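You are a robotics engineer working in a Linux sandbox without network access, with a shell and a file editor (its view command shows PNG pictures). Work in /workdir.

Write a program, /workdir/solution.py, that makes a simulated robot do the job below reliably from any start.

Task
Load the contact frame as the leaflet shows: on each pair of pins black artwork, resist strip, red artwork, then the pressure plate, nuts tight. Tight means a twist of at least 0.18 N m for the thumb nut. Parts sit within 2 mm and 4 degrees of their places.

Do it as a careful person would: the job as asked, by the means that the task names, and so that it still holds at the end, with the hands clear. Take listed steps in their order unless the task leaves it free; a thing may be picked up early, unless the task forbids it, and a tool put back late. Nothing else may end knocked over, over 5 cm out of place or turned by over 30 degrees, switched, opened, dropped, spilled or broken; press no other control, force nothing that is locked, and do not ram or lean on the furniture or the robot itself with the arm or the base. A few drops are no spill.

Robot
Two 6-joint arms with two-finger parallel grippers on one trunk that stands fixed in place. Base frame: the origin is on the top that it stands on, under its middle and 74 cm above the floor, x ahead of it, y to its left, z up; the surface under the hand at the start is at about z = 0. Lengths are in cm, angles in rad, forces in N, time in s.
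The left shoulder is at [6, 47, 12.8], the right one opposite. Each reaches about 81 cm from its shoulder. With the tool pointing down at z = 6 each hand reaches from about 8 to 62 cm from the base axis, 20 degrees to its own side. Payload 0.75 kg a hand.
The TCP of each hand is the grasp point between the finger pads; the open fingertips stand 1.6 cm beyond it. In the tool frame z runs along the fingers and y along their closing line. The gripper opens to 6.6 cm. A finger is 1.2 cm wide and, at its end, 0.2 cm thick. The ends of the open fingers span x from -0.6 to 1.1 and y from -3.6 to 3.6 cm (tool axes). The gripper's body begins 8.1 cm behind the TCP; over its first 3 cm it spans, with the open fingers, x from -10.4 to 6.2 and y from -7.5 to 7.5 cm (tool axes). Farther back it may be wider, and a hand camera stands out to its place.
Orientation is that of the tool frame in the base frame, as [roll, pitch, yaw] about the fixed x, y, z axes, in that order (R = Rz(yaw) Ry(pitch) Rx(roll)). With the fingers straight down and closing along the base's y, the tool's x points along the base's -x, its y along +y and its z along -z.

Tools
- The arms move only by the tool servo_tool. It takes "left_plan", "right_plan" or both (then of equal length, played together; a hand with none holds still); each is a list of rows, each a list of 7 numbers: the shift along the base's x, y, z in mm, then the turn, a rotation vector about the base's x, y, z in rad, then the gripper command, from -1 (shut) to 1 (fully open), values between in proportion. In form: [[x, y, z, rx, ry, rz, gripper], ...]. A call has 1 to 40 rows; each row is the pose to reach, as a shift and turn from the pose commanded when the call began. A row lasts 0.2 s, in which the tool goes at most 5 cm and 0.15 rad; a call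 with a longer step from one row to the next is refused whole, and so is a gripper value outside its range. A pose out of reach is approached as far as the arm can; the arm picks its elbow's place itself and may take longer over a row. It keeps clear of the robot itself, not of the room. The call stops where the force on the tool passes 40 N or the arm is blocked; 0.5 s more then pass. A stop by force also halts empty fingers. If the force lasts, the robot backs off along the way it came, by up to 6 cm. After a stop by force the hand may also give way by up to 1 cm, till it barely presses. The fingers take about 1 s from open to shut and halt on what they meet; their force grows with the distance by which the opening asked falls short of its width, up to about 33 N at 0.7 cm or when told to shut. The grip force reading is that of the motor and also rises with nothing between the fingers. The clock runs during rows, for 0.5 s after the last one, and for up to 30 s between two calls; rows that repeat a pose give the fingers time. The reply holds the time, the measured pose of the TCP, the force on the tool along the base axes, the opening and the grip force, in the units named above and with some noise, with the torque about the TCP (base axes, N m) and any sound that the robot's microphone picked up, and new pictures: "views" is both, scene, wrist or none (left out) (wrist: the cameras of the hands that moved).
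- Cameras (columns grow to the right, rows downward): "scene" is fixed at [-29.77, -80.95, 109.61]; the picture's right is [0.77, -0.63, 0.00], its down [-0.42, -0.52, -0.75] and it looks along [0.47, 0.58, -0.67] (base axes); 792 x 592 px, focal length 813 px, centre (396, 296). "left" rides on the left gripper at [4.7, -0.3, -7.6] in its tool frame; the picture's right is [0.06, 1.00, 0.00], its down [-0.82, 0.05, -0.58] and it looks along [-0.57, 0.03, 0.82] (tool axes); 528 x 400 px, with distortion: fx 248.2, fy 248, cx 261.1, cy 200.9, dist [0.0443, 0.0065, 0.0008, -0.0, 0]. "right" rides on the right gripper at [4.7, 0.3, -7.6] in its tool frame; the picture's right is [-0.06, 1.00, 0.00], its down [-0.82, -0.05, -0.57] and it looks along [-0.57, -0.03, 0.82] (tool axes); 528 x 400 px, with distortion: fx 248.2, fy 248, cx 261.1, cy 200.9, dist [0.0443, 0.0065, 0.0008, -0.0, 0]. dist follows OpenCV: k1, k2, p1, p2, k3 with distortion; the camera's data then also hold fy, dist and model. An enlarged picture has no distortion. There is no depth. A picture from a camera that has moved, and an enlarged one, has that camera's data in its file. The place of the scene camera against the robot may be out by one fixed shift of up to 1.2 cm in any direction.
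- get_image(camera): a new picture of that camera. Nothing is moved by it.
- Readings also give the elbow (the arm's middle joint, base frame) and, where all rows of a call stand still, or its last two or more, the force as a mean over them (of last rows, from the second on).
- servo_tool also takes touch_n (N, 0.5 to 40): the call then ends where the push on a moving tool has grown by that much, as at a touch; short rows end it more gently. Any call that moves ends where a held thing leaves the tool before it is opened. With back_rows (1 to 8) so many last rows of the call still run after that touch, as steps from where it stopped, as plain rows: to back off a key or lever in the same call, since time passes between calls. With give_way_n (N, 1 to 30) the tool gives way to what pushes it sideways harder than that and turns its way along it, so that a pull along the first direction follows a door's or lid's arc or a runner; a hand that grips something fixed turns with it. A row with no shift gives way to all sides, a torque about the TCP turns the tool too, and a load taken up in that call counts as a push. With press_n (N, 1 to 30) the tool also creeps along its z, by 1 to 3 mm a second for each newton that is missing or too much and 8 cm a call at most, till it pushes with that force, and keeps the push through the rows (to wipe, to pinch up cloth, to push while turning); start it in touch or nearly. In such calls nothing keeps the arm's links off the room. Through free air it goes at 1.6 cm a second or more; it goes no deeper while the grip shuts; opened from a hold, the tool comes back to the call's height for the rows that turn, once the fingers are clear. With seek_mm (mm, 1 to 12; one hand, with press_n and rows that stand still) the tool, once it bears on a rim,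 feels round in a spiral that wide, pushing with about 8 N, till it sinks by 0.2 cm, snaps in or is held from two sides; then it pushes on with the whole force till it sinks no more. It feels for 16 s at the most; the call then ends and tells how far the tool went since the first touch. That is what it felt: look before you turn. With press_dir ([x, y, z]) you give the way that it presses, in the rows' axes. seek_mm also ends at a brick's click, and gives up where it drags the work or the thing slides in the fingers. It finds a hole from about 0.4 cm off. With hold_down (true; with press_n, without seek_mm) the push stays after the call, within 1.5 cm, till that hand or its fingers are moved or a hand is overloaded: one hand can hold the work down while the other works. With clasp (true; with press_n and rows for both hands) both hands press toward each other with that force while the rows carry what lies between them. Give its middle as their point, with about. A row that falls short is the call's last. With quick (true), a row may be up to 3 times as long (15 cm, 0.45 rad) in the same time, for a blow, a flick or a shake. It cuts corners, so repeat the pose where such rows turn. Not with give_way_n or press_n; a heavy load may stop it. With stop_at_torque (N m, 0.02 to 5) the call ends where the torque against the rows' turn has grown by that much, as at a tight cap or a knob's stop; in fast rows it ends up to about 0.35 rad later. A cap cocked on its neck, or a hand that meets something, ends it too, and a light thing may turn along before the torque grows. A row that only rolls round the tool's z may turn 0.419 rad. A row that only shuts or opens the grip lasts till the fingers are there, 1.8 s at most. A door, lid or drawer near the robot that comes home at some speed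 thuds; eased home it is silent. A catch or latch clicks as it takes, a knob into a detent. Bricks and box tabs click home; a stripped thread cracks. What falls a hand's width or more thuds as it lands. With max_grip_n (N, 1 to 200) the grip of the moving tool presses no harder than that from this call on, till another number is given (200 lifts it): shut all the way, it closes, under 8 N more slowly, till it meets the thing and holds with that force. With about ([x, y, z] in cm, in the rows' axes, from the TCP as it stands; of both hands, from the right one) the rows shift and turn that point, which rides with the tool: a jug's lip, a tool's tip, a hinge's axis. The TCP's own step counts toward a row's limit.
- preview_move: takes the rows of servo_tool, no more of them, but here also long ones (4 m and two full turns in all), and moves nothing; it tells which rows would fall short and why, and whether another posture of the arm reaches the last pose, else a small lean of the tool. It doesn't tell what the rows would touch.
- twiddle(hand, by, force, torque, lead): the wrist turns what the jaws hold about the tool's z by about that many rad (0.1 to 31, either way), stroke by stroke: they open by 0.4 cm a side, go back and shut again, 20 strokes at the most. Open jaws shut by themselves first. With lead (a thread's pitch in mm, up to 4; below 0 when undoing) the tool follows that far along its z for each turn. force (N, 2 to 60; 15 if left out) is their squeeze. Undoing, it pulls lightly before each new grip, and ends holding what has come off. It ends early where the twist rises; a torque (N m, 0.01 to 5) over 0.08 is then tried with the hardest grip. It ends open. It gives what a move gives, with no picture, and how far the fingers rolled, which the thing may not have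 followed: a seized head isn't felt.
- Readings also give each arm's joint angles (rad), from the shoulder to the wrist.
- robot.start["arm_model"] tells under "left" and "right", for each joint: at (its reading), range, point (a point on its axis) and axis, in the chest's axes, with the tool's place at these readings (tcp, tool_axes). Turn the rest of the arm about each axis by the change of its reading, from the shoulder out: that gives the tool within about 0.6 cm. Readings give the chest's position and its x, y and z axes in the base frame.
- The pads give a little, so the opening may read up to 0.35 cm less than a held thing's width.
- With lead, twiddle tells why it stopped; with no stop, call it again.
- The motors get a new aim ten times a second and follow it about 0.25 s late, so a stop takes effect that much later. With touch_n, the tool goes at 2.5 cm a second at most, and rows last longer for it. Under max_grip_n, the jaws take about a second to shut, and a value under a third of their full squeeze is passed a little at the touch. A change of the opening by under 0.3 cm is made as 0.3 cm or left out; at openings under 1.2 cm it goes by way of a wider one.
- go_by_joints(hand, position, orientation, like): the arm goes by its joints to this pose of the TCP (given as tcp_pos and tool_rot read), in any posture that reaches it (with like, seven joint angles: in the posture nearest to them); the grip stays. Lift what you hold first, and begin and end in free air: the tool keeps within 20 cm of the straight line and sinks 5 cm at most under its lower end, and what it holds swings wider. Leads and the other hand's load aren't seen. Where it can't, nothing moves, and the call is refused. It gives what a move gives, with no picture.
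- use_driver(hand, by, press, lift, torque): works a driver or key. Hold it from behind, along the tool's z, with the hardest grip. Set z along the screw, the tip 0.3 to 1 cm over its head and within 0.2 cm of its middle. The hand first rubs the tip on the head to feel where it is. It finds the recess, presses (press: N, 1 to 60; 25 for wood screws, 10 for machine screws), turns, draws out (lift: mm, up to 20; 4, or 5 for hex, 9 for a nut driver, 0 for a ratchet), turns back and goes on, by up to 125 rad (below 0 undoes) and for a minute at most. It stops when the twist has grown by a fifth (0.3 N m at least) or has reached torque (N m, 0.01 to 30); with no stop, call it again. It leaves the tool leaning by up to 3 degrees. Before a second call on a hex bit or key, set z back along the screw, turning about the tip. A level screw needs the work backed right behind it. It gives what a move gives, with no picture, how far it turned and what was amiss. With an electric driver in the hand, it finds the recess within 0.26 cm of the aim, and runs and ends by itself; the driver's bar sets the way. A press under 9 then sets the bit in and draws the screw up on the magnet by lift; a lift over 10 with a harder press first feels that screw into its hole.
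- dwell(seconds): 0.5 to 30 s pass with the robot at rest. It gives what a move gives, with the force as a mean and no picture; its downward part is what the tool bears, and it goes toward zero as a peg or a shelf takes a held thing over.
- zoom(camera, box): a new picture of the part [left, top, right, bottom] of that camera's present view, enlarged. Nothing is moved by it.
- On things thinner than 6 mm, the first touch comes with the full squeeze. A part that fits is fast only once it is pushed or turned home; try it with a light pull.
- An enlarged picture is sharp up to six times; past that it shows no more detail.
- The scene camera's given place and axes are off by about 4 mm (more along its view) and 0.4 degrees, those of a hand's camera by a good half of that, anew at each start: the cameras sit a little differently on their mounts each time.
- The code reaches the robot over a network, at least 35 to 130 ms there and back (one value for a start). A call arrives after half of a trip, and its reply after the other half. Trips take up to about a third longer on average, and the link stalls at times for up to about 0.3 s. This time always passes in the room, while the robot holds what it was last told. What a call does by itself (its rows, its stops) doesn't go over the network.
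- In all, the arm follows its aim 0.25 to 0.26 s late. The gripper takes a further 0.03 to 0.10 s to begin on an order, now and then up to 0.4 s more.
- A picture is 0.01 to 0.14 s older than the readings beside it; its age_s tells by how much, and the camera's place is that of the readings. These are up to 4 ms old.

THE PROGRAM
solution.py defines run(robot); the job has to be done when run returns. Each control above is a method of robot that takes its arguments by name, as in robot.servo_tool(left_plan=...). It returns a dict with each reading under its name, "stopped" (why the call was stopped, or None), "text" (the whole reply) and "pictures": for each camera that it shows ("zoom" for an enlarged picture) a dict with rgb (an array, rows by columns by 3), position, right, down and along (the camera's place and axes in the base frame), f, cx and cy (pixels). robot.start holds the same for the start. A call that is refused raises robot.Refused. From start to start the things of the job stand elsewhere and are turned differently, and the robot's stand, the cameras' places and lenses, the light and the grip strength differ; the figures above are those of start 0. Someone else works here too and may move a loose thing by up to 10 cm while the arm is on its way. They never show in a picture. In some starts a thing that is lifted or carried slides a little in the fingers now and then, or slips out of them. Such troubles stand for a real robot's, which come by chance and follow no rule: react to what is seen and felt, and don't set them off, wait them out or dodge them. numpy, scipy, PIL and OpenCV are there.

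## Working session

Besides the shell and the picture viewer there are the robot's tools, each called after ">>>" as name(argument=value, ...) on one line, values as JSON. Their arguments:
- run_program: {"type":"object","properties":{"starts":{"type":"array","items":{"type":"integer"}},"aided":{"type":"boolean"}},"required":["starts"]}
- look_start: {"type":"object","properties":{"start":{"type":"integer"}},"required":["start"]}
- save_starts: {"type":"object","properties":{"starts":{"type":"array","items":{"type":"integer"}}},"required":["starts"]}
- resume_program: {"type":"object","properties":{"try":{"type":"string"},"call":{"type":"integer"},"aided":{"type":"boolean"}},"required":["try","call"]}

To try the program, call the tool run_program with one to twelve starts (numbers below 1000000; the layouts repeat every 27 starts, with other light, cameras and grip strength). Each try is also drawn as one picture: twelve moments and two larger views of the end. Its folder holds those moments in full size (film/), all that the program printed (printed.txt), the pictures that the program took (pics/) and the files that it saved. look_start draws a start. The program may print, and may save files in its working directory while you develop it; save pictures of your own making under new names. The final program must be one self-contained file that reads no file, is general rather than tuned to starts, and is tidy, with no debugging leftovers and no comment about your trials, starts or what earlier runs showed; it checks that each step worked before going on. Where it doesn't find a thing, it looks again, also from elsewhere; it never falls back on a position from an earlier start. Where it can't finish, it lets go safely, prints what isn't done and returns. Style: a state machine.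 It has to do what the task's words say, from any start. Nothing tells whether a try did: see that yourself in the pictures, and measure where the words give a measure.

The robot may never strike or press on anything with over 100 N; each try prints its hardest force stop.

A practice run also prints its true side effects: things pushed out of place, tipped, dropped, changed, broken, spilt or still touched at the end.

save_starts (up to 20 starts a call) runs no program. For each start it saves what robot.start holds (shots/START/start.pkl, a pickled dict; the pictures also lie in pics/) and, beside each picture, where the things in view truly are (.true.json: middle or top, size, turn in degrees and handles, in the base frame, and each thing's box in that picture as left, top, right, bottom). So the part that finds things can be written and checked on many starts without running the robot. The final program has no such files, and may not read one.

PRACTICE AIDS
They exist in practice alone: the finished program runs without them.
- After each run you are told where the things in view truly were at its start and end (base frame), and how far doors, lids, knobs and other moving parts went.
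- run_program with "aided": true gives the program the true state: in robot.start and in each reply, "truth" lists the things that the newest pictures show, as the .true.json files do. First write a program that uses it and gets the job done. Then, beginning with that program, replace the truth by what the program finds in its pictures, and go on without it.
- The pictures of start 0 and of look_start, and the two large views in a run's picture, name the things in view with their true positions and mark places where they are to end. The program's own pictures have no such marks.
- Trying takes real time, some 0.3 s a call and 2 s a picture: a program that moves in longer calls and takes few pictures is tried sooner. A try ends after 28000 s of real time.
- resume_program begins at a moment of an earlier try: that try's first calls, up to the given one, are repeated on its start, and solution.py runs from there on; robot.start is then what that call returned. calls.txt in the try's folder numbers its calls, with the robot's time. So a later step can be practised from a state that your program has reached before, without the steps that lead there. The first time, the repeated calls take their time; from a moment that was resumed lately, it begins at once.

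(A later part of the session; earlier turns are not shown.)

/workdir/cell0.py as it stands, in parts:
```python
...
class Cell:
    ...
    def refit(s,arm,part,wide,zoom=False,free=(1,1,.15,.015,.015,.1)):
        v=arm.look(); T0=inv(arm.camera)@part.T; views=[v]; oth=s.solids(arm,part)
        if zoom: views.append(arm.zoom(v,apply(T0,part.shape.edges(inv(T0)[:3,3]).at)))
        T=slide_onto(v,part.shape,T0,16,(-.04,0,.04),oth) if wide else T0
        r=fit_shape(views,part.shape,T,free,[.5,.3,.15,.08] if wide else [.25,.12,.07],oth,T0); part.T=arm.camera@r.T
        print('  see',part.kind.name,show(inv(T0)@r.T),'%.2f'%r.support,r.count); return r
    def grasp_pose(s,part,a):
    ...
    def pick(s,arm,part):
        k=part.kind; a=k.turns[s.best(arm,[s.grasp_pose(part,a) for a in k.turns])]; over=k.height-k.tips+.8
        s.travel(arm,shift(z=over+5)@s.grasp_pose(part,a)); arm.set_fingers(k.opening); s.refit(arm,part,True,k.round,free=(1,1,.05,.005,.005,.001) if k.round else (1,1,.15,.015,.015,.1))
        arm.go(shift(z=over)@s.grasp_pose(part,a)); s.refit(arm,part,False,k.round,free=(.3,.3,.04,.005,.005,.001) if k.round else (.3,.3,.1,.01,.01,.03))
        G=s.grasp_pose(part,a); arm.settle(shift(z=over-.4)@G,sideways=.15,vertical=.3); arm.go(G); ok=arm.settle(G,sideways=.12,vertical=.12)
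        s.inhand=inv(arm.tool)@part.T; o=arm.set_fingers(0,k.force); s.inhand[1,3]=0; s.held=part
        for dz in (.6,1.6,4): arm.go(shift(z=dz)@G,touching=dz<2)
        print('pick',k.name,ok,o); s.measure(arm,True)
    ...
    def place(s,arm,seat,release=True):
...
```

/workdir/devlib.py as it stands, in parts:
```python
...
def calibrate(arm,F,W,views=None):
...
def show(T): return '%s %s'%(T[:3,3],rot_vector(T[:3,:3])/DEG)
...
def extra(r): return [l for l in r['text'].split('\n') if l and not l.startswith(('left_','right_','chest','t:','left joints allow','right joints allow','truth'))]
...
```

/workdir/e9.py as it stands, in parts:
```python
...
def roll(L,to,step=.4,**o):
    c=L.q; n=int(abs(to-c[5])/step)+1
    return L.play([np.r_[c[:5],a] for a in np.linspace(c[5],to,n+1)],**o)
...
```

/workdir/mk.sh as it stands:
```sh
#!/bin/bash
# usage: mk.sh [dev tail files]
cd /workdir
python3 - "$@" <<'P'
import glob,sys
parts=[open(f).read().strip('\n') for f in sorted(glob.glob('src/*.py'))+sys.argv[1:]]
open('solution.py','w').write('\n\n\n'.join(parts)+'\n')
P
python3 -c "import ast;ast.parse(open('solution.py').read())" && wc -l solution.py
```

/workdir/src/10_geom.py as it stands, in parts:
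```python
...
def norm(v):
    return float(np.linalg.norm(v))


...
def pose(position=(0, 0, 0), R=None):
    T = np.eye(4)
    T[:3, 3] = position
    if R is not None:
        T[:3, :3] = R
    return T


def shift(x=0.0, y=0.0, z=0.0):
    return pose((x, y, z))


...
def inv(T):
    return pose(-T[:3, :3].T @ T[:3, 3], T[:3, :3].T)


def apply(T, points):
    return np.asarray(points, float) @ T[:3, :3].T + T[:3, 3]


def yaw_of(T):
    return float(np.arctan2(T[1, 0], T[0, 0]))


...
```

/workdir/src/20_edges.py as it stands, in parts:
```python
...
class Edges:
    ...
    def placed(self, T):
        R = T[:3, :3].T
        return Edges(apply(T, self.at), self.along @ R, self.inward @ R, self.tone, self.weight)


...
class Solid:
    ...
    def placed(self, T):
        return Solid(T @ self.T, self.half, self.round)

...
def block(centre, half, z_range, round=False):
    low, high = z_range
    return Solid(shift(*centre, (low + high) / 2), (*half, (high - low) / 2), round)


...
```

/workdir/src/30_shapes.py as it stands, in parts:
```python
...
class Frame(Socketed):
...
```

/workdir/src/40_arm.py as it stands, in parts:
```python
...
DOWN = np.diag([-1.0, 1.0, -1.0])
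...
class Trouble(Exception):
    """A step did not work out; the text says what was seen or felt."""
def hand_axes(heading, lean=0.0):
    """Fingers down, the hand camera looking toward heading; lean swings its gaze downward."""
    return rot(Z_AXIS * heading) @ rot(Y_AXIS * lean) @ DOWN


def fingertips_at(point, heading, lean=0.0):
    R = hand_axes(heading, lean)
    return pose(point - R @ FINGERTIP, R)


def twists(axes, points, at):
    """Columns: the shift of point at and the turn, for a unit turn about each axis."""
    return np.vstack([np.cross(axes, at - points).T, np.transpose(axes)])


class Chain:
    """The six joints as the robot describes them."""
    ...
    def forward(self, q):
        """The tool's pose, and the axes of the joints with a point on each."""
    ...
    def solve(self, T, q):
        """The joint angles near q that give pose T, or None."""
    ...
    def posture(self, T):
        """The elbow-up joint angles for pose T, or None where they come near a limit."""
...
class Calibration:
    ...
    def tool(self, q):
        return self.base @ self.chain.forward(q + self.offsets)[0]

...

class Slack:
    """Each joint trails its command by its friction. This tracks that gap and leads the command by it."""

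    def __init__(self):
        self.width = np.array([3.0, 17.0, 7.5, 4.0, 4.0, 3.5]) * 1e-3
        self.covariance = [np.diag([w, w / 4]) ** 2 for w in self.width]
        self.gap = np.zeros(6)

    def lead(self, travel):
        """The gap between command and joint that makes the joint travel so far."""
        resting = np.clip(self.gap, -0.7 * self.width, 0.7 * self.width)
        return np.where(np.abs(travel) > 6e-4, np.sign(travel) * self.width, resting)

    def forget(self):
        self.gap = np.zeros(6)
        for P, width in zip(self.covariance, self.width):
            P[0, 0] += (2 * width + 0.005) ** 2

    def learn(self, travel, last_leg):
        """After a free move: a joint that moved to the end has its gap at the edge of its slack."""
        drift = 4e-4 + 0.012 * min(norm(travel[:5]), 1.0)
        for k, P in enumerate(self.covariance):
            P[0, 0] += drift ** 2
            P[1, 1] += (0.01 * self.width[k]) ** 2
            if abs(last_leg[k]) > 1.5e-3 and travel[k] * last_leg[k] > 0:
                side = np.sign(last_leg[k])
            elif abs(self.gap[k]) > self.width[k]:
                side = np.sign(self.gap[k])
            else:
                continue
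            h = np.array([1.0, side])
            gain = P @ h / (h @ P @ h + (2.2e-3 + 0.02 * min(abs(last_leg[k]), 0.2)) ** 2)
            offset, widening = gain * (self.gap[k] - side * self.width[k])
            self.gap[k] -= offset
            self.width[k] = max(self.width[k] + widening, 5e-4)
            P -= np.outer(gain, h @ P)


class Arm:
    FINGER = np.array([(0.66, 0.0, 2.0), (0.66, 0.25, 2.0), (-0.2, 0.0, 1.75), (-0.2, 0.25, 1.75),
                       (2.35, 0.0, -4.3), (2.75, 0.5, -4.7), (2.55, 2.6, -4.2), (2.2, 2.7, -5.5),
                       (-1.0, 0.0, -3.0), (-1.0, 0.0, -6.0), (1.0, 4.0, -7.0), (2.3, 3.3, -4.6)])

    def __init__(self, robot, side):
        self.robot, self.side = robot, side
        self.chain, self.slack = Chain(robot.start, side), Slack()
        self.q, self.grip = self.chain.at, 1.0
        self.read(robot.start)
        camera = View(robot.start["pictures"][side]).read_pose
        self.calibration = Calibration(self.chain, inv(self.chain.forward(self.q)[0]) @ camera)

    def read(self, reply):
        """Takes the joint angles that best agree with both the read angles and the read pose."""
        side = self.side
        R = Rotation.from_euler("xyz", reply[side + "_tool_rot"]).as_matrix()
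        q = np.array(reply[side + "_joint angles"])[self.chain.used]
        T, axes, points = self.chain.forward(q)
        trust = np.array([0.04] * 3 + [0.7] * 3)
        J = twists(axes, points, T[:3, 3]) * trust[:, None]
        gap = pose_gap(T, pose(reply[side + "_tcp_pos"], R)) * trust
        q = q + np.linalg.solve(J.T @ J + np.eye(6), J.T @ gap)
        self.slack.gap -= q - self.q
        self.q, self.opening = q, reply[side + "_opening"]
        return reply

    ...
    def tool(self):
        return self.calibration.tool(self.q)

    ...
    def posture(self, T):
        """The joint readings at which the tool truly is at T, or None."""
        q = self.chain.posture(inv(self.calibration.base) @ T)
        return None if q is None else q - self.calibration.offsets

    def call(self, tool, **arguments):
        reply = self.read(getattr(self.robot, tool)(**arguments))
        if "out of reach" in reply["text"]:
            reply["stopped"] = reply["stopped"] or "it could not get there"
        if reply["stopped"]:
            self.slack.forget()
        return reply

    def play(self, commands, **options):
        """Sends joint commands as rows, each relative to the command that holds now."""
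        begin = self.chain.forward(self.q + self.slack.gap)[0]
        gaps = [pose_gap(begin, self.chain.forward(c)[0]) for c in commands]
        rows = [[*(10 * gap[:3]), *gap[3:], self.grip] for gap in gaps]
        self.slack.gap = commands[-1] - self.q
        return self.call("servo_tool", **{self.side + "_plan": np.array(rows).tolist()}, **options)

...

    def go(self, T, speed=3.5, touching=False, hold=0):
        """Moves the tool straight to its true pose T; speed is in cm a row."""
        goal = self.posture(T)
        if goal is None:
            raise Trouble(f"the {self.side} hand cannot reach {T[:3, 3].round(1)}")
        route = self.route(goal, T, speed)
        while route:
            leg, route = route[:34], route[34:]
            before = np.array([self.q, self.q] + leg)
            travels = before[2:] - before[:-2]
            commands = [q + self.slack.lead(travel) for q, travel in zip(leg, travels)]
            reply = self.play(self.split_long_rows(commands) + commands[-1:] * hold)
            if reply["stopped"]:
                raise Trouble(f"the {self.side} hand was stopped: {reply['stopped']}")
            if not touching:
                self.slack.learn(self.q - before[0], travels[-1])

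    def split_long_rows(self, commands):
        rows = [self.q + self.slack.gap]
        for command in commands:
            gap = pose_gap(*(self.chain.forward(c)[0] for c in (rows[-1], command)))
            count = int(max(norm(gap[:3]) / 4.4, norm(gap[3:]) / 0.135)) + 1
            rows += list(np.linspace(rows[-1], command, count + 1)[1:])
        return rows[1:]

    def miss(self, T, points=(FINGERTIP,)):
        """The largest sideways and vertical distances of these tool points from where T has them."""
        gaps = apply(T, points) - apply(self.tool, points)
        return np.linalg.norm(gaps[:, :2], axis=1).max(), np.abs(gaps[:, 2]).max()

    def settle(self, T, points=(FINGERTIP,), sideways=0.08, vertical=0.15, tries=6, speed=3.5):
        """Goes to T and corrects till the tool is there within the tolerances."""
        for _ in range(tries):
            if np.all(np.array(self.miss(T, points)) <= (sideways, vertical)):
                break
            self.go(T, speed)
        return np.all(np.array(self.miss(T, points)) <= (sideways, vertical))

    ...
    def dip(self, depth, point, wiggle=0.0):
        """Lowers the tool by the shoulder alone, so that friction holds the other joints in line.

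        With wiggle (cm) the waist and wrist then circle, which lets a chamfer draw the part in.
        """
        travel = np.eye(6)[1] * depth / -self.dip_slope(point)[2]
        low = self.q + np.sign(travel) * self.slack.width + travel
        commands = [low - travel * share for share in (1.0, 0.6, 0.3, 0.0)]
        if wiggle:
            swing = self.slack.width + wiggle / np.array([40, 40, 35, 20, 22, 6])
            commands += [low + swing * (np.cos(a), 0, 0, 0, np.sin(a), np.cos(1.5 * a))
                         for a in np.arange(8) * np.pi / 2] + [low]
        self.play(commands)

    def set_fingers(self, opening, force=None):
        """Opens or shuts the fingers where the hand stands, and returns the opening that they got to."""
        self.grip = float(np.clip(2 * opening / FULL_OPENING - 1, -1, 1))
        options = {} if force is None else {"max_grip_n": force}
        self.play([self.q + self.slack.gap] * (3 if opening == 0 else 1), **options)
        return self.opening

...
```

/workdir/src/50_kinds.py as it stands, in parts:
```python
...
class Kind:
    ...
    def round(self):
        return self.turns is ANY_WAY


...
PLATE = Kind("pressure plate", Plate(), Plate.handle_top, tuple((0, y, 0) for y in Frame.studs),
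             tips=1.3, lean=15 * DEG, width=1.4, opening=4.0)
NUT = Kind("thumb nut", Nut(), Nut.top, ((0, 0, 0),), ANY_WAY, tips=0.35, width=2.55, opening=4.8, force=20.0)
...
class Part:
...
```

```bash
cd /workdir && cp -r src src_v1 && python3 - <<'E'
s=open('src/40_arm.py').read()
i=s.index('class Slack:'); j=s.index('class Arm:')
s=s[:i]+'''class Slack:
    """Learns how far each joint trails its command, so that the command can lead it by as much.

    The trail is made of friction, the sag under the arm's weight, a part that varies from move to
    move, and the error in the commanded pose as it is reckoned here.
    """
    SCATTER = np.array([2.0, 2.5, 4.0, 2.0, 3.0, 2.5]) * 1e-3

    def __init__(self, chain):
        self.chain = chain
        friction, sag = np.array([[2.6, 17, 6.5, 3, 4, 2.8], [0, 19, 11, 70, 35, 0]]) * 1e-3
        self.values = np.r_[np.zeros(6), friction, sag, 0, 0, 0.45, 0, -0.006, 0]
        spread = np.r_[self.SCATTER, friction / 4, sag / 3, [0.2] * 3, [0.004] * 3]
        self.covariance = np.diag(spread ** 2)

    def slopes(self, q, sides):
        T, axes, points = self.chain.forward(q)
        lever = np.cross(axes, apply(T, (0, 0, -12)) - points)[:, 2] / 40
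        load = np.r_[1, 0.18 + 0.82 * abs(lever[1]), 1, 1, 1, 1]
        own = np.eye(6)
        own[3:, 3:] = T[:3, :3]
        reckoning = np.linalg.lstsq(twists(axes, points, T[:3, 3]), own, rcond=1e-4)[0]
        return np.hstack([np.eye(6), np.diag(sides * load), np.diag(lever), -reckoning])

    def command(self, q, sides=0.0):
        """The command that holds the joints at q; sides, from -1 to 1, is which way it pulls them."""
        return q + self.slopes(q, sides) @ self.values

    def sides(self, q, command):
        middle = self.command(q)
        return (command - middle) / (self.command(q, 1.0) - middle)

    def restart(self):
        """After a stop the robot takes the measured pose as its command."""
        self.values[18:] = self.covariance[18:] = self.covariance[:, 18:] = 0
        self.covariance[18:, 18:] = np.diag(np.r_[[0.1] * 3, [0.002] * 3] ** 2)

    def learn(self, q, command, travel, last_leg):
        """After a free move: a joint that moved to the end trails by its full friction."""
        kept = np.r_[[np.exp(-0.03 - norm(travel) / 0.25)] * 6, np.ones(18)]
        self.values *= kept
        self.covariance *= np.outer(kept, kept)
        self.covariance[:6, :6] += np.diag((1 - kept[:6] ** 2) * self.SCATTER ** 2)
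        sides = self.sides(q, command)
        moving = (np.abs(last_leg) > 1.5e-3) & (travel * last_leg > 0)
        use = moving | (np.abs(sides) > 1)
        H = self.slopes(q, np.sign(np.where(moving, last_leg, sides)))[use]
        noise = np.diag((0.5 * self.SCATTER + 0.02 * np.minimum(np.abs(last_leg), 0.1))[use] ** 2)
        gain = self.covariance @ H.T @ np.linalg.inv(H @ self.covariance @ H.T + noise)
        self.values += gain @ ((command - q)[use] - H @ self.values)
        self.values[6:12] = np.maximum(self.values[6:12], 1e-3)
        self.covariance -= gain @ H @ self.covariance


'''+s[j:]
s=s.replace('''        self.chain, self.slack = Chain(robot.start, side), Slack()
        self.q, self.grip = self.chain.at, 1.0
        self.read(robot.start)
''','''        self.chain = Chain(robot.start, side)
        self.slack, self.grip = Slack(self.chain), 1.0
        self.read(robot.start)
        self.command = self.chain.solve(pose(self.chain.forward(self.q)[0][:3, 3], DOWN), self.q)
''')
s=s.replace('''        q = q + np.linalg.solve(J.T @ J + np.eye(6), J.T @ gap)
        self.slack.gap -= q - self.q
        self.q, self.opening = q, reply[side + "_opening"]
''','''        self.q = q + np.linalg.solve(J.T @ J + np.eye(6), J.T @ gap)
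        self.opening = reply[side + "_opening"]
''')
s=s.replace('''            self.slack.forget()
        return reply
''','''            self.command = self.q
            self.slack.restart()
        return reply
''')
s=s.replace("begin = self.chain.forward(self.q + self.slack.gap)[0]","begin = self.chain.forward(self.command)[0]")
s=s.replace("self.slack.gap = commands[-1] - self.q","self.command = commands[-1]")
s=s.replace('''            commands = [q + self.slack.lead(travel) for q, travel in zip(leg, travels)]
''','''            resting = np.clip(self.slack.sides(self.q, self.command), -0.5, 0.5)
            sides = np.where(np.abs(travels) > 6e-4, np.sign(travels), resting)
            commands = [self.slack.command(q, side) for q, side in zip(leg, sides)]
''')
s=s.replace("self.slack.learn(self.q - before[0], travels[-1])","self.slack.learn(self.q, self.command, self.q - before[0], travels[-1])")
s=s.replace("rows = [self.q + self.slack.gap]","rows = [self.command]")
s=s.replace('''        low = self.q + np.sign(travel) * self.slack.width + travel
''','''        low = self.slack.command(self.q + travel, np.sign(travel))
''')
s=s.replace("swing = self.slack.width + wiggle","swing = self.slack.values[6:12] + wiggle")
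s=s.replace("self.play([self.q + self.slack.gap] * (3","self.play([self.command] * (3")
s=s.replace('''    def set_fingers(''','''    def roll(self, angle, step=0.39, **options):
        """Turns the last joint alone to this reading."""
        count = int(abs(angle - self.q[5]) / step) + 2
        route = np.linspace(self.q, np.r_[self.q[:5], angle], count)
        return self.play([self.slack.command(q) for q in route], **options)

    def set_fingers(''')
open('src/40_arm.py','w').write(s)
E
cat > e11.py <<'E'
def run(robot):
    L=Arm(robot,'left'); rng=np.random.default_rng(2); E=[]; k=0
    while k<22:
        T=fingertips_at(np.r_[rng.uniform(20,48),rng.uniform(0,45),rng.uniform(14,18)],rng.uniform(-3.1,3.1),rng.uniform(0,.35))
        if L.posture(T) is None: continue
        k+=1; e=[]
        for i in range(4): L.go(T); e.append(L.miss(T))
        E.append(e)
    E=np.array(E)*10
    for part in (E[:8],E[8:]): print('rms',np.sqrt((part**2).mean(0)).T.tolist() and np.sqrt((part**2).mean(0)).T, 'ok',(np.all(part<(.7,1),2)).mean(0))
    print(L.slack.values[6:18]*1e3,L.slack.values[18:21],L.slack.values[21:]*1e3)
    for y in (9,29):
        T=fingertips_at(np.r_[31,y,12.],-1.0); L.go(T); L.roll(2.7); L.settle(pose(T[:3,3],L.tool[:3,:3])); P=(0,0,1.62); p=apply(L.tool,P); z=L.tool[:3,2]
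        for a in (1.35,0,-1.35,-2.7,2.7,-2.7,2.7,-2.7):
            r=L.roll(a); print(a,(apply(L.tool,P)-p)*10,(L.tool[:2,2]-z[:2])*1e3,r['stopped'])
E
./mk.sh devlib.py e11.py
```

```text
1004 solution.py
```

>>> run_program(starts=[3])

```text
start 3: the program crashed; ended at 107 s after 56 calls; force stops 0; side effects: none; picture: runs/030_start3/film.png
truly, at the start (base frame, cm): register pin middle [18.6, 36.6, 2.1], turned 90.0 degrees; register pin middle [18.6, 32.6, 2.1], turned 90.0 degrees; register pin middle [18.5, 28.6, 2.1], turned 90.0 degrees; register pin middle [18.5, 24.6, 2.1], turned 90.0 degrees; bottom artwork middle [32.5, 43.4, 1.6], turned 2.0 degrees; resist strip middle [48.5, 44.1, 1.5], turned 2.0 degrees; top artwork middle [40.5, 43.8, 1.6], turned 2.0 degrees; bottom artwork middle [40.1, -6.0, 1.6], turned 5.0 degrees; resist strip middle [32.1, -6.7, 1.5], turned 5.0 degrees; top artwork middle [48.1, -5.3, 1.6], turned 5.0 degrees; pressure plate middle [46.4, 16.5, 1.7], turned -85.0 degrees; thumb nut middle [24.7, -15.3, 0.8], turned 8.0 degrees; thumb nut middle [14.9, 16.2, 0.8], turned -157.0 degrees; leaflet middle [59.9, -51.0, 13.3], turned -90.0 degrees; spacer sleeve middle [42.5, -33.0, 1.6], turned 90.0 degrees; spacer sleeve middle [36.5, -33.0, 1.6], turned 90.0 degrees
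truly, at the end (base frame, cm): register pin middle [18.6, 36.6, 2.1], turned 90.0 degrees; register pin middle [18.6, 32.6, 2.1], turned 90.0 degrees; register pin middle [18.5, 28.6, 2.1], turned 90.0 degrees; register pin middle [18.5, 24.6, 2.1], turned 90.0 degrees; bottom artwork middle [32.5, 43.4, 1.6], turned 2.0 degrees; resist strip middle [48.5, 44.1, 1.5], turned 2.0 degrees; top artwork middle [40.5, 43.8, 1.6], turned 2.0 degrees; bottom artwork middle [40.1, -6.0, 1.6], turned 5.0 degrees; resist strip middle [32.1, -6.7, 1.5], turned 5.0 degrees; top artwork middle [48.1, -5.3, 1.6], turned 5.0 degrees; pressure plate middle [46.4, 16.5, 1.7], turned -85.0 degrees; thumb nut middle [24.7, -15.3, 0.8], turned 8.0 degrees; thumb nut middle [14.9, 16.2, 0.8], turned -157.0 degrees; artwork rest middle [40.5, 43.8, 0.7], turned -88.0 degrees; leaflet middle [59.9, -51.0, 13.3], turned -90.0 degrees; spacer sleeve middle [42.5, -33.0, 1.6], turned 90.0 degrees
Traceback (most recent call last):
  File "solution.py", line 996, in run
    for i in range(4): L.go(T); e.append(L.miss(T))
                       ~~~~^^^
  File "solution.py", line 768, in go
    reply = self.play(self.split_long_rows(commands) + commands[-1:] * hold)
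  File "solution.py", line 736, in play
    return self.call("servo_tool", **{self.side + "_plan": np.array(rows).tolist()}, **options)
           ~~~~~~~~~^^^^^^^^^^^^^^^^^^^^^^^^^^^^^^^^^^^^^^^^^^^^^^^^^^^^^^^^^^^^^^^^^^^^^^^^^^^
  File "solution.py", line 722, in call
    reply = self.read(getattr(self.robot, tool)(**arguments))
                      ~~~~~~~~~~~~~~~~~~~~~~~~~^^^^^^^^^^^^^
Refused: the rows must be a list of 1 to 40 entries
```

```bash
cd /workdir && python3 - <<'E'
s=open('src/40_arm.py').read()
i=s.index('    def go(self'); j=s.index('    def split_long_rows')
s=s[:i]+'''    def go(self, T, speed=3.5, touching=False):
        """Moves the tool straight to its true pose T; speed is in cm a row."""
        goal = self.posture(T)
        if goal is None:
            raise Trouble(f"the {self.side} hand cannot reach {T[:3, 3].round(1)}")
        route = np.array([self.q, self.q] + self.route(goal, T, speed))
        travels = route[2:] - route[:-2]
        resting = np.clip(self.slack.sides(self.q, self.command), -0.5, 0.5)
        sides = np.where(np.abs(travels) > 6e-4, np.sign(travels), resting)
        rows = self.split_long_rows([self.slack.command(q, side) for q, side in zip(route[2:], sides)])
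        for leg in np.array_split(rows, (len(rows) + 39) // 40):
            stopped = self.play(leg)["stopped"]
            if stopped:
                raise Trouble(f"the {self.side} hand was {stopped}")
        if not touching:
            self.slack.learn(self.q, self.command, self.q - route[0], travels[-1])

'''+s[j:]
s=s.replace('"it could not get there"','"unable to get there"')
open('src/40_arm.py','w').write(s)
E
./mk.sh devlib.py e11.py
```

```text
1002 solution.py
```

>>> run_program(starts=[3])

```text
start 3: the program ran to its end; ended at 228 s after 109 calls; force stops 0; side effects: none; picture: runs/031_start3/film.png
truly, at the start (base frame, cm): register pin middle [18.6, 36.6, 2.1], turned 90.0 degrees; register pin middle [18.6, 32.6, 2.1], turned 90.0 degrees; register pin middle [18.5, 28.6, 2.1], turned 90.0 degrees; register pin middle [18.5, 24.6, 2.1], turned 90.0 degrees; bottom artwork middle [32.5, 43.4, 1.6], turned 2.0 degrees; resist strip middle [48.5, 44.1, 1.5], turned 2.0 degrees; top artwork middle [40.5, 43.8, 1.6], turned 2.0 degrees; bottom artwork middle [40.1, -6.0, 1.6], turned 5.0 degrees; resist strip middle [32.1, -6.7, 1.5], turned 5.0 degrees; top artwork middle [48.1, -5.3, 1.6], turned 5.0 degrees; pressure plate middle [46.4, 16.5, 1.7], turned -85.0 degrees; thumb nut middle [24.7, -15.3, 0.8], turned 8.0 degrees; thumb nut middle [14.9, 16.2, 0.8], turned -157.0 degrees; leaflet middle [59.9, -51.0, 13.3], turned -90.0 degrees; spacer sleeve middle [42.5, -33.0, 1.6], turned 90.0 degrees; spacer sleeve middle [36.5, -33.0, 1.6], turned 90.0 degrees
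truly, at the end (base frame, cm): register pin middle [18.6, 36.6, 2.1], turned 90.0 degrees; register pin middle [18.6, 32.6, 2.1], turned 90.0 degrees; register pin middle [18.5, 28.6, 2.1], turned 90.0 degrees; register pin middle [18.5, 24.6, 2.1], turned 90.0 degrees; bottom artwork middle [32.5, 43.4, 1.6], turned 2.0 degrees; resist strip middle [48.5, 44.1, 1.5], turned 2.0 degrees; top artwork middle [40.5, 43.8, 1.6], turned 2.0 degrees; bottom artwork middle [40.1, -6.0, 1.6], turned 5.0 degrees; resist strip middle [32.1, -6.7, 1.5], turned 5.0 degrees; top artwork middle [48.1, -5.3, 1.6], turned 5.0 degrees; pressure plate middle [46.4, 16.5, 1.7], turned -85.0 degrees; thumb nut middle [24.7, -15.3, 0.8], turned 8.0 degrees; thumb nut middle [14.9, 16.2, 0.8], turned -157.0 degrees; contact frame base middle [31.0, 19.0, 2.7], turned -90.0 degrees; register pin holder middle [18.6, 30.6, 0.7], turned -90.0 degrees; artwork rest middle [40.5, 43.8, 0.7], turned -88.0 degrees
rms [[1.68 0.78 1.07 0.85]
 [1.08 0.71 0.62 0.78]] ok [0.12 0.38 0.38 0.62]
rms [[1.25 0.81 1.   0.58]
 [0.72 0.65 1.04 0.65]] ok [0.29 0.5  0.29 0.71]
[ 3.43 18.97  9.27  2.79  4.49  2.65  0.   18.84 10.37 52.39 35.64  0.  ] [-0.09 -0.02  0.33] [ 5.22 -6.51 -1.15]
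1.35 [ 0.49 -0.03  0.24] [2.5  0.55] None
0 [ 0.55 -0.19  0.38] [ 3.78 -0.01] None
-1.35 [ 0.41 -0.34  0.66] [ 3.5  -0.72] None
-2.7 [ 0.27 -0.23  0.94] [ 3.3  -0.51] None
2.7 [ 0.4  -0.58  1.6 ] [ 5.84 -1.24] None
-2.7 [ 0.38 -0.93  1.97] [ 6.61 -1.69] None
2.7 [ 1.01 -1.06  2.43] [ 9.28 -1.87] None
-2.7 [ 0.86 -1.36  2.69] [ 9.66 -2.8 ] None
1.35 [ 0.38  0.43 -0.  ] [2.8 2.6] None
0 [0.32 0.24 0.01] [3.05 1.85] None
-1.35 [ 0.46 -0.32  0.01] [ 3.61 -1.19] None
-2.7 [0.64 0.14 0.06] [4.21 0.96] None
2.7 [0.49 0.02 0.29] [7.81 4.55] None
-2.7 [0.58 0.03 0.39] [8.09 4.07] None
2.7 [0.94 0.46 0.52] [10.51  6.96] None
-2.7 [1.03 0.54 0.53] [10.91  7.3 ] None
```

```bash
cd /workdir && cat > e9.py <<'E'
def nut_truth(r):
    t=[t for t in r['truth'] if t['name']=='thumb nut' and t['centre'][2]>3]
    return [(x['centre'],x['yaw'],x['tilt']) for x in t]
def run(robot):
    now=robot.start; robot.start=pickle.load(open('/workdir/shots/18/start.pkl','rb'))
    C=Cell(robot); L=C.L; L.read(robot.dwell(seconds=.5)); L.command=L.slack.command(L.q); L.slack.covariance[18:,18:]*=9; DEBUG['on']=False
    L.go(shift(z=10)@L.tool)
    C.frame.shape.filled=[0,1,2,3]
    for i in (4,5,6,7): C.seats[i].part=Part(C.seats[i].kind,np.eye(4))
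    C.seats[10].at=(0,0,2.9); C.seats[10].part=Part(PLATE,np.eye(4)); C.frame.shape.body=Frame.body+[so.placed(shift(*x.at)) for x in C.seats if x.part for so in x.part.shape.solids]+[block((0,0),(4.2,11.8),(2.9,3.7))]
    calibrate(L,C.frame.shape,C.frame.T); DEBUG['on']=True
    NUT.back=.1
    C.best=lambda arm,poses:3
    nut=Part(NUT,shift(16.2,8.3,0))
    C.pick(L,nut); C.best=lambda arm,poses:21; seat=C.seats[11]; seat.at=(0,-10,3.7); seat.entry=1.7; C.place(L,seat,False)
    print('inhand',show(C.inhand))
    nut.T=L.tool@C.inhand; C.held=None; P=np.array((.12,0,1.62)); n=0
    for i in range(16):
        a=apply(L.tool,P)
        r=L.roll(-2.7,stop_at_torque=.3); print(i,'roll',r['stopped'],'%.2f'%L.q[5],r['left_wrist_torque'][2],r['left_opening'],a,apply(L.tool,P),nut_truth(robot.get_image(camera='scene')))
        if r['stopped']: 
            n+=1
            if n>2: break
        L.set_fingers(4.0); L.roll(2.7)
        nut.T[:3,:3]=np.eye(3)
        if C.refit(L,nut,False,True,free=(.2,.2,.15,.005,.005,.001)).support<.5: break
        R=hand_axes(yaw_of(L.tool)+np.pi); G=pose(nut.at+(0,0,.35)-R@P,R)
        ok=L.settle(G,(P,),.07,.15); print('   nut',nut.at,'settle',ok,np.array(L.miss(G)),L.set_fingers(0,15))
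E
sed -i "s/print('  see'/0 and print('  see'/" cell0.py; ./mk.sh devlib.py cell0.py e9.py
```

```text
1079 solution.py
```

>>> resume_program(try="020_start18", call=389, aided=true)

```text
start 18: the program ran to its end; ended at 459 s after 79 calls; force stops 0; side effects: none; picture: runs/032_start18/film.png
truly, at the start (base frame, cm): register pin middle [15.9, 38.4, 2.1], turned 98.0 degrees; register pin middle [16.5, 34.4, 2.1], turned 98.0 degrees; register pin middle [17.0, 30.5, 2.1], turned 98.0 degrees; register pin middle [17.6, 26.5, 2.1], turned 98.0 degrees; bottom artwork middle [32.5, 45.4, 1.6], turned -11.0 degrees; resist strip middle [48.2, 42.4, 1.5], turned -11.0 degrees; top artwork middle [40.3, 43.9, 1.6], turned -11.0 degrees; bottom artwork middle [34.4, -3.1, 1.6], turned -3.0 degrees; resist strip middle [26.5, -2.6, 1.5], turned -3.0 degrees; top artwork middle [42.4, -3.5, 1.6], turned -3.0 degrees; pressure plate middle [45.9, 19.4, 1.7], turned -86.0 degrees; thumb nut middle [10.2, 11.0, 0.8], turned -78.0 degrees; thumb nut middle [16.2, 8.3, 0.8], turned -15.0 degrees; leaflet middle [59.9, -51.0, 13.3], turned -90.0 degrees; spacer sleeve middle [42.5, -33.0, 1.6], turned 90.0 degrees; spacer sleeve middle [36.5, -33.0, 1.6], turned 90.0 degrees
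truly, at the end (base frame, cm): register pin middle [25.1, 14.2, 2.9], turned 78.0 degrees; register pin middle [25.3, 24.2, 2.9], turned 113.0 degrees; resist strip middle [30.9, 24.1, 2.8], turned -91.0 degrees; top artwork middle [40.3, 43.9, 1.6], turned -11.0 degrees; resist strip middle [30.8, 14.1, 2.8], turned -91.0 degrees; top artwork middle [42.4, -3.5, 1.6], turned -3.0 degrees; pressure plate middle [30.8, 19.2, 4.6], turned -91.0 degrees; thumb nut middle [10.2, 11.0, 0.8], turned -78.0 degrees; thumb nut middle [30.6, 9.1, 5.3], turned 132.0 degrees; contact frame base middle [30.8, 19.1, 2.7], turned -91.0 degrees; artwork rest middle [34.4, -3.1, 0.7], turned -93.0 degrees; leaflet middle [59.9, -51.0, 13.3], turned -90.0 degrees; spacer sleeve middle [42.5, -33.0, 1.6], turned 90.0 degrees; spacer sleeve middle [36.5, -33.0, 1.6], turned 90.0 degrees; bellows cup middle [42.5, -27.5, 2.0], turned -90.0 degrees; bellows cup middle [36.5, -27.5, 2.0], turned -90.0 degrees
offsets [ 0.48 -0.78  0.25 -0.72 -1.62 -0.44]
pick thumb nut True 2.51
  held [0.13 0.12 0.1 ] [ 1.54 -2.78 -0.  ] 0.88 144 [0.02 0.02 0.02]
  held [-0.02 -0.02  0.04] [0.06 0.41 0.  ] 0.93 144 [0.02 0.02 0.02]
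 try [[0.0, 0.3, 1.9]] [-6.1] [[-0.0, 0.5, -6.1]]
inhand [ 0.05 -0.01  1.84] [-67.94 163.77  -0.48]
0 roll None -2.69 -0.01 2.51 [30.96  9.11  5.11] [30.83  8.99  5.03] [([31.1, 8.9, 5.7], 91.0, 6)]
   nut [30.88  9.07  4.61] settle True [0.03 0.07] 2.47
1 roll None -2.70 0.07 2.46 [30.88  9.1   5.02] [30.45  9.18  4.97] [([30.6, 9.1, 5.3], 132.0, 0)]
```

```bash
cd /workdir && sed -i 's/C.refit(L,nut,False,True,free=(.2,.2,.15,.005,.005,.001))/C.refit(L,nut,True,True,free=(.5,.5,.15,.005,.005,.001))/; s/^        L.set_fingers(4.0); L.roll(2.7)/        nut.T[:2,3]=apply(L.tool,P)[:2]; L.set_fingers(4.0); L.roll(2.7)/; s/P=np.array((.12,0,1.62))/P=np.array((.05,0,1.62))/' e9.py && ./mk.sh devlib.py cell0.py e9.py
```

```text
1079 solution.py
```

>>> resume_program(try="020_start18", call=389, aided=true)

```text
start 18: the program ran to its end; ended at 632 s after 199 calls; force stops 0; side effects: frame nut is still touched; picture: runs/033_start18/film.png
truly, at the start (base frame, cm): register pin middle [15.9, 38.4, 2.1], turned 98.0 degrees; register pin middle [16.5, 34.4, 2.1], turned 98.0 degrees; register pin middle [17.0, 30.5, 2.1], turned 98.0 degrees; register pin middle [17.6, 26.5, 2.1], turned 98.0 degrees; bottom artwork middle [32.5, 45.4, 1.6], turned -11.0 degrees; resist strip middle [48.2, 42.4, 1.5], turned -11.0 degrees; top artwork middle [40.3, 43.9, 1.6], turned -11.0 degrees; bottom artwork middle [34.4, -3.1, 1.6], turned -3.0 degrees; resist strip middle [26.5, -2.6, 1.5], turned -3.0 degrees; top artwork middle [42.4, -3.5, 1.6], turned -3.0 degrees; pressure plate middle [45.9, 19.4, 1.7], turned -86.0 degrees; thumb nut middle [10.2, 11.0, 0.8], turned -78.0 degrees; thumb nut middle [16.2, 8.3, 0.8], turned -15.0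 degrees; leaflet middle [59.9, -51.0, 13.3], turned -90.0 degrees; spacer sleeve middle [42.5, -33.0, 1.6], turned 90.0 degrees; spacer sleeve middle [36.5, -33.0, 1.6], turned 90.0 degrees
truly, at the end (base frame, cm): register pin middle [22.6, 13.4, 2.9], turned 69.0 degrees; register pin middle [33.7, 11.6, 2.9], turned 92.0 degrees; register pin middle [24.2, 23.3, 2.9], turned 104.0 degrees; resist strip middle [29.8, 22.4, 2.8], turned -100.0 degrees; top artwork middle [40.3, 43.9, 1.6], turned -11.0 degrees; bottom artwork middle [28.1, 12.5, 2.6], turned -99.0 degrees; resist strip middle [28.2, 12.4, 2.9], turned -99.0 degrees; top artwork middle [42.4, -3.5, 1.6], turned -3.0 degrees; pressure plate middle [28.9, 17.4, 4.8], turned -99.0 degrees; thumb nut middle [10.2, 11.0, 0.8], turned -78.0 degrees; thumb nut middle [27.3, 7.6, 4.4], turned -59.0 degrees; contact frame base middle [28.9, 17.4, 2.7], turned -100.0 degrees; artwork rest middle [34.4, -3.1, 0.7], turned -93.0 degrees; leaflet middle [59.9, -51.0, 13.3], turned -90.0 degrees; spacer sleeve middle [42.5, -33.0, 1.6], turned 90.0 degrees; spacer sleeve middle [36.5, -33.0, 1.6], turned 90.0 degrees
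6 -0.7  -1.64 -0.21]
pick thumb nut True 2.51
  held [-0.03  0.05 -0.02] [ 0.21 -1.48 -0.  ] 0.88 144 [0.02 0.02 0.02]
  held [-0.    0.02 -0.05] [0.43 0.37 0.  ] 0.79 144 [0.02 0.02 0.02]
 try [[0.1, -0.2, 2.5]] [-8.] [[-0.0, 0.5, -8.0]]
inhand [0.14 0.07 2.  ] [-68.15 165.08   0.01]
0 roll None -2.68 0.1 2.45 [30.98  9.06  5.08] [30.68  9.1   4.98] [([31.0, 9.0, 5.4], 104.0, 0)]
   nut [30.75  9.05  4.62] settle True [0.05 0.05] 2.51
1 roll None -2.69 0.07 2.46 [30.86  9.1   4.87] [30.68  9.1   4.89] [([30.9, 9.0, 5.3], 162.0, 0)]
   nut [30.65  9.12  4.48] settle True [0.03 0.02] 2.51
2 roll None -2.69 0.01 2.46 [30.71  9.26  4.85] [30.25  9.32  4.84] [([30.7, 9.1, 5.2], -137.0, 0)]
   nut [30.43  9.19  4.43] settle True [0.05 0.07] 2.51
3 roll None -2.69 0.06 2.48 [30.54  9.18  4.76] [30.54  9.15  4.72] [([30.7, 9.1, 5.1], -83.0, 0)]
   nut [30.45  9.19  4.39] settle True [0.06 0.04] 2.53
4 roll None -2.69 0.08 2.52 [30.54  9.16  4.69] [30.5   9.17  4.7 ] [([30.7, 9.1, 5.0], -30.0, 0)]
   nut [30.42  9.2   4.31] settle True [0.06 0.05] 2.51
5 roll None -2.69 0.08 2.5 [30.5   9.22  4.68] [30.38  9.23  4.68] [([30.6, 9.2, 4.9], 20.0, 0)]
   nut [30.31  9.24  4.2 ] settle True [0.02 0.01] 2.46
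6 roll None -2.70 0.06 2.46 [30.39  9.14  4.57] [30.43  9.17  4.51] [([30.5, 9.2, 4.8], 73.0, 0)]
   nut [30.3   9.24  4.09] settle False [0.09 0.09] 2.51
7 roll None -2.69 0.07 2.46 [30.34  9.4   4.43] [29.86  9.46  4.41] [([30.2, 9.3, 4.8], 134.0, 0)]
   nut [29.97  9.38  4.03] settle True [0.06 0.05] 2.51
8 roll None -2.68 0.07 2.46 [30.05  9.44  4.45] [29.67  9.52  4.42] [([30.0, 9.4, 4.7], -167.0, 0)]
   nut [29.76  9.45  3.95] settle True [0.07 0.14] 2.51
9 roll None -2.69 0.01 2.46 [29.82  9.56  4.39] [29.38  9.62  4.4 ] [([29.7, 9.5, 4.6], -108.0, 0)]
   nut [29.47  9.56  3.85] settle True [0.02 0.03] 2.51
10 roll None -2.69 0.08 2.46 [29.57  9.59  4.25] [29.35  9.59  4.26] [([29.6, 9.5, 4.5], -48.0, 0)]
   nut [29.33  9.6   3.78] settle True [0.01 0.04] 2.51
11 roll None -2.69 0.1 2.46 [29.43  9.59  4.2 ] [29.33  9.62  4.18] [([29.5, 9.5, 4.4], 13.0, 0)]
   nut [29.27  9.62  3.68] settle True [0.07 0.1 ] 2.51
12 roll None -2.70 0.04 2.27 [29.35  9.69  4.01] [29.31  9.41  4.07] [([28.8, 9.8, 4.4], -55.0, 0)]
   nut [28.53  9.9   3.7 ] settle True [0.05 0.05] 2.53
13 roll stopped in row 15 (left hand): the held thing left the tool; the commanded pose is now the measured one -2.70 0.0 0.0 [28.61  9.94  4.09] [28.81  9.38  4.23] [([27.3, 10.5, 4.4], -40.0, 0)]
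```

```bash
cd /workdir && python3 - <<'E'
s=open('e9.py').read()
i=s.index('    for i in range(16)')
s=s[:i]+'''    print([t for t in robot.get_image(camera='scene')['truth'] if 'nut' in t['name']][-1])
    for i in range(16):
        a=apply(L.tool,P)
        r=L.roll(-2.9,stop_at_torque=.1); i>8 and print(i,'roll',r['stopped'],'%.2f'%L.q[5],r['left_wrist_torque'][2],r['left_opening'],a,apply(L.tool,P),nut_truth(robot.get_image(camera='scene')))
        if r['stopped']: break
        nut.T[:2,3]=apply(L.tool,P)[:2]; L.set_fingers(4.0)
        if i==0:
            for q6 in (-2.9,-1.3,.25,1.8):
                L.roll(q6); nut.T[:3,:3]=np.eye(3); C.refit(L,nut,True,True,free=(.5,.5,.15,.005,.005,.001)); print('axis',q6,nut.at,apply(inv(L.tool),nut.at))
        L.roll(2.9); nut.T[:3,:3]=np.eye(3)
        if C.refit(L,nut,True,True,free=(.5,.5,.15,.005,.005,.001)).support<.5: break
        R=hand_axes(yaw_of(L.tool)+np.pi); G=pose(nut.at+(0,0,.35)-R@P,R)
        ok=L.settle(G,(P,),.07,.15); L.set_fingers(0,200)
    c=L.slack.command(L.q)
    for k in range(1,20):
        r=L.play([c-(0,0,0,0,0,.04*k)]*2); print('%.3f %.3f'%(L.q[5],L.command[5]-L.q[5]),r['left_wrist_torque'][2],r['left_opening'],r['left_grasp_force'],apply(L.tool,P),nut_truth(robot.get_image(camera='scene')),extra(r))
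        if r['stopped']: break
'''
open('e14.py','w').write(s)
E
./mk.sh devlib.py cell0.py e14.py
```

```text
1085 solution.py
```

>>> resume_program(try="020_start18", call=389, aided=true)

```text
start 18: the program crashed; ended at 454 s after 86 calls; force stops 0; side effects: none; picture: runs/034_start18/film.png
truly, at the start (base frame, cm): register pin middle [15.9, 38.4, 2.1], turned 98.0 degrees; register pin middle [16.5, 34.4, 2.1], turned 98.0 degrees; register pin middle [17.0, 30.5, 2.1], turned 98.0 degrees; register pin middle [17.6, 26.5, 2.1], turned 98.0 degrees; bottom artwork middle [32.5, 45.4, 1.6], turned -11.0 degrees; resist strip middle [48.2, 42.4, 1.5], turned -11.0 degrees; top artwork middle [40.3, 43.9, 1.6], turned -11.0 degrees; bottom artwork middle [34.4, -3.1, 1.6], turned -3.0 degrees; resist strip middle [26.5, -2.6, 1.5], turned -3.0 degrees; top artwork middle [42.4, -3.5, 1.6], turned -3.0 degrees; pressure plate middle [45.9, 19.4, 1.7], turned -86.0 degrees; thumb nut middle [10.2, 11.0, 0.8], turned -78.0 degrees; thumb nut middle [16.2, 8.3, 0.8], turned -15.0 degrees; leaflet middle [59.9, -51.0, 13.3], turned -90.0 degrees; spacer sleeve middle [42.5, -33.0, 1.6], turned 90.0 degrees; spacer sleeve middle [36.5, -33.0, 1.6], turned 90.0 degrees
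truly, at the end (base frame, cm): register pin middle [25.4, 14.0, 2.9], turned 79.0 degrees; register pin middle [25.4, 24.0, 2.9], turned 114.0 degrees; resist strip middle [31.0, 24.0, 2.8], turned -90.0 degrees; top artwork middle [40.3, 43.9, 1.6], turned -11.0 degrees; resist strip middle [31.1, 14.0, 2.8], turned -90.0 degrees; top artwork middle [42.4, -3.5, 1.6], turned -3.0 degrees; pressure plate middle [31.0, 19.1, 4.6], turned -90.0 degrees; thumb nut middle [10.2, 11.0, 0.8], turned -78.0 degrees; thumb nut middle [31.0, 9.0, 5.4], turned 78.0 degrees; contact frame base middle [31.0, 19.0, 2.7], turned -90.0 degrees; artwork rest middle [34.4, -3.1, 0.7], turned -93.0 degrees; leaflet middle [59.9, -51.0, 13.3], turned -90.0 degrees; spacer sleeve middle [42.5, -33.0, 1.6], turned 90.0 degrees; spacer sleeve middle [36.5, -33.0, 1.6], turned 90.0 degrees; bellows cup middle [42.5, -27.5, 2.0], turned -90.0 degrees; bellows cup middle [36.5, -27.5, 2.0], turned -90.0 degrees
offsets [ 0.7  -0.58  0.22 -0.72 -1.56 -0.17]
pick thumb nut True 2.51
  held [0.04 0.1  0.03] [ 1.16 -1.85 -0.  ] 0.87 144 [0.02 0.02 0.02]
  held [0.   0.   0.02] [ 0.36 -0.17  0.  ] 0.91 144 [0.02 0.02 0.02]
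 try [[0.5, -0.7, 2.1]] [-6.9] [[0.3, 0.4, -6.9]]
inhand [0.09 0.04 1.88] [-68.01 163.97  -0.41]
{'name': 'thumb nut', 'centre': [31.0, 9.0, 5.6], 'size': [2.6, 2.6, 1.6], 'yaw': -61.0, 'tilt': 3, 'foot_top_z': [4.7, 6.5]}
axis -2.9 [30.76  9.01  4.54] [0.09 0.08 1.95]
axis -1.3 [30.84  8.91  4.54] [-0.02  0.18  1.97]
axis 0.25 [30.91  9.02  4.57] [-0.13  0.08  1.92]
axis 1.8 [30.83  9.06  4.59] [-0.05 -0.    1.88]
Traceback (most recent call last):
  File "solution.py", line 1081, in run
    ok=L.settle(G,(P,),.07,.15); L.set_fingers(0,200)
  File "solution.py", line 790, in settle
    self.go(T, speed)
    ~~~~~~~^^^^^^^^^^
  File "solution.py", line 759, in go
    raise Trouble(f"the {self.side} hand cannot reach {T[:3, 3].round(1)}")
<run_path>.Trouble: the left hand cannot reach [30.8  9.1  6.5]
```

```bash
cd /workdir && cat $(ls -d runs/* | tail -1)/printed.txt | cut -c1-260 | head -20
```

```text
offsets [ 0.7  -0.58  0.22 -0.72 -1.56 -0.17]
pick thumb nut True 2.51
  held [0.04 0.1  0.03] [ 1.16 -1.85 -0.  ] 0.87 144 [0.02 0.02 0.02]
  held [0.   0.   0.02] [ 0.36 -0.17  0.  ] 0.91 144 [0.02 0.02 0.02]
 try [[0.5, -0.7, 2.1]] [-6.9] [[0.3, 0.4, -6.9]]
inhand [0.09 0.04 1.88] [-68.01 163.97  -0.41]
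{'name': 'thumb nut', 'centre': [31.0, 9.0, 5.6], 'size': [2.6, 2.6, 1.6], 'yaw': -61.0, 'tilt': 3, 'foot_top_z': [4.7, 6.5]}
axis -2.9 [30.76  9.01  4.54] [0.09 0.08 1.95]
axis -1.3 [30.84  8.91  4.54] [-0.02  0.18  1.97]
axis 0.25 [30.91  9.02  4.57] [-0.13  0.08  1.92]
axis 1.8 [30.83  9.06  4.59] [-0.05 -0.    1.88]
Traceback (most recent call last):
  File "solution.py", line 1081, in run
    ok=L.settle(G,(P,),.07,.15); L.set_fingers(0,200)
  File "solution.py", line 790, in settle
    self.go(T, speed)
```

```bash
cd /workdir && sed -i 's/2\.9,/2.85,/g; s/roll(2.9)/roll(2.85)/' e14.py && ./mk.sh devlib.py cell0.py e14.py
```

```text
1085 solution.py
```

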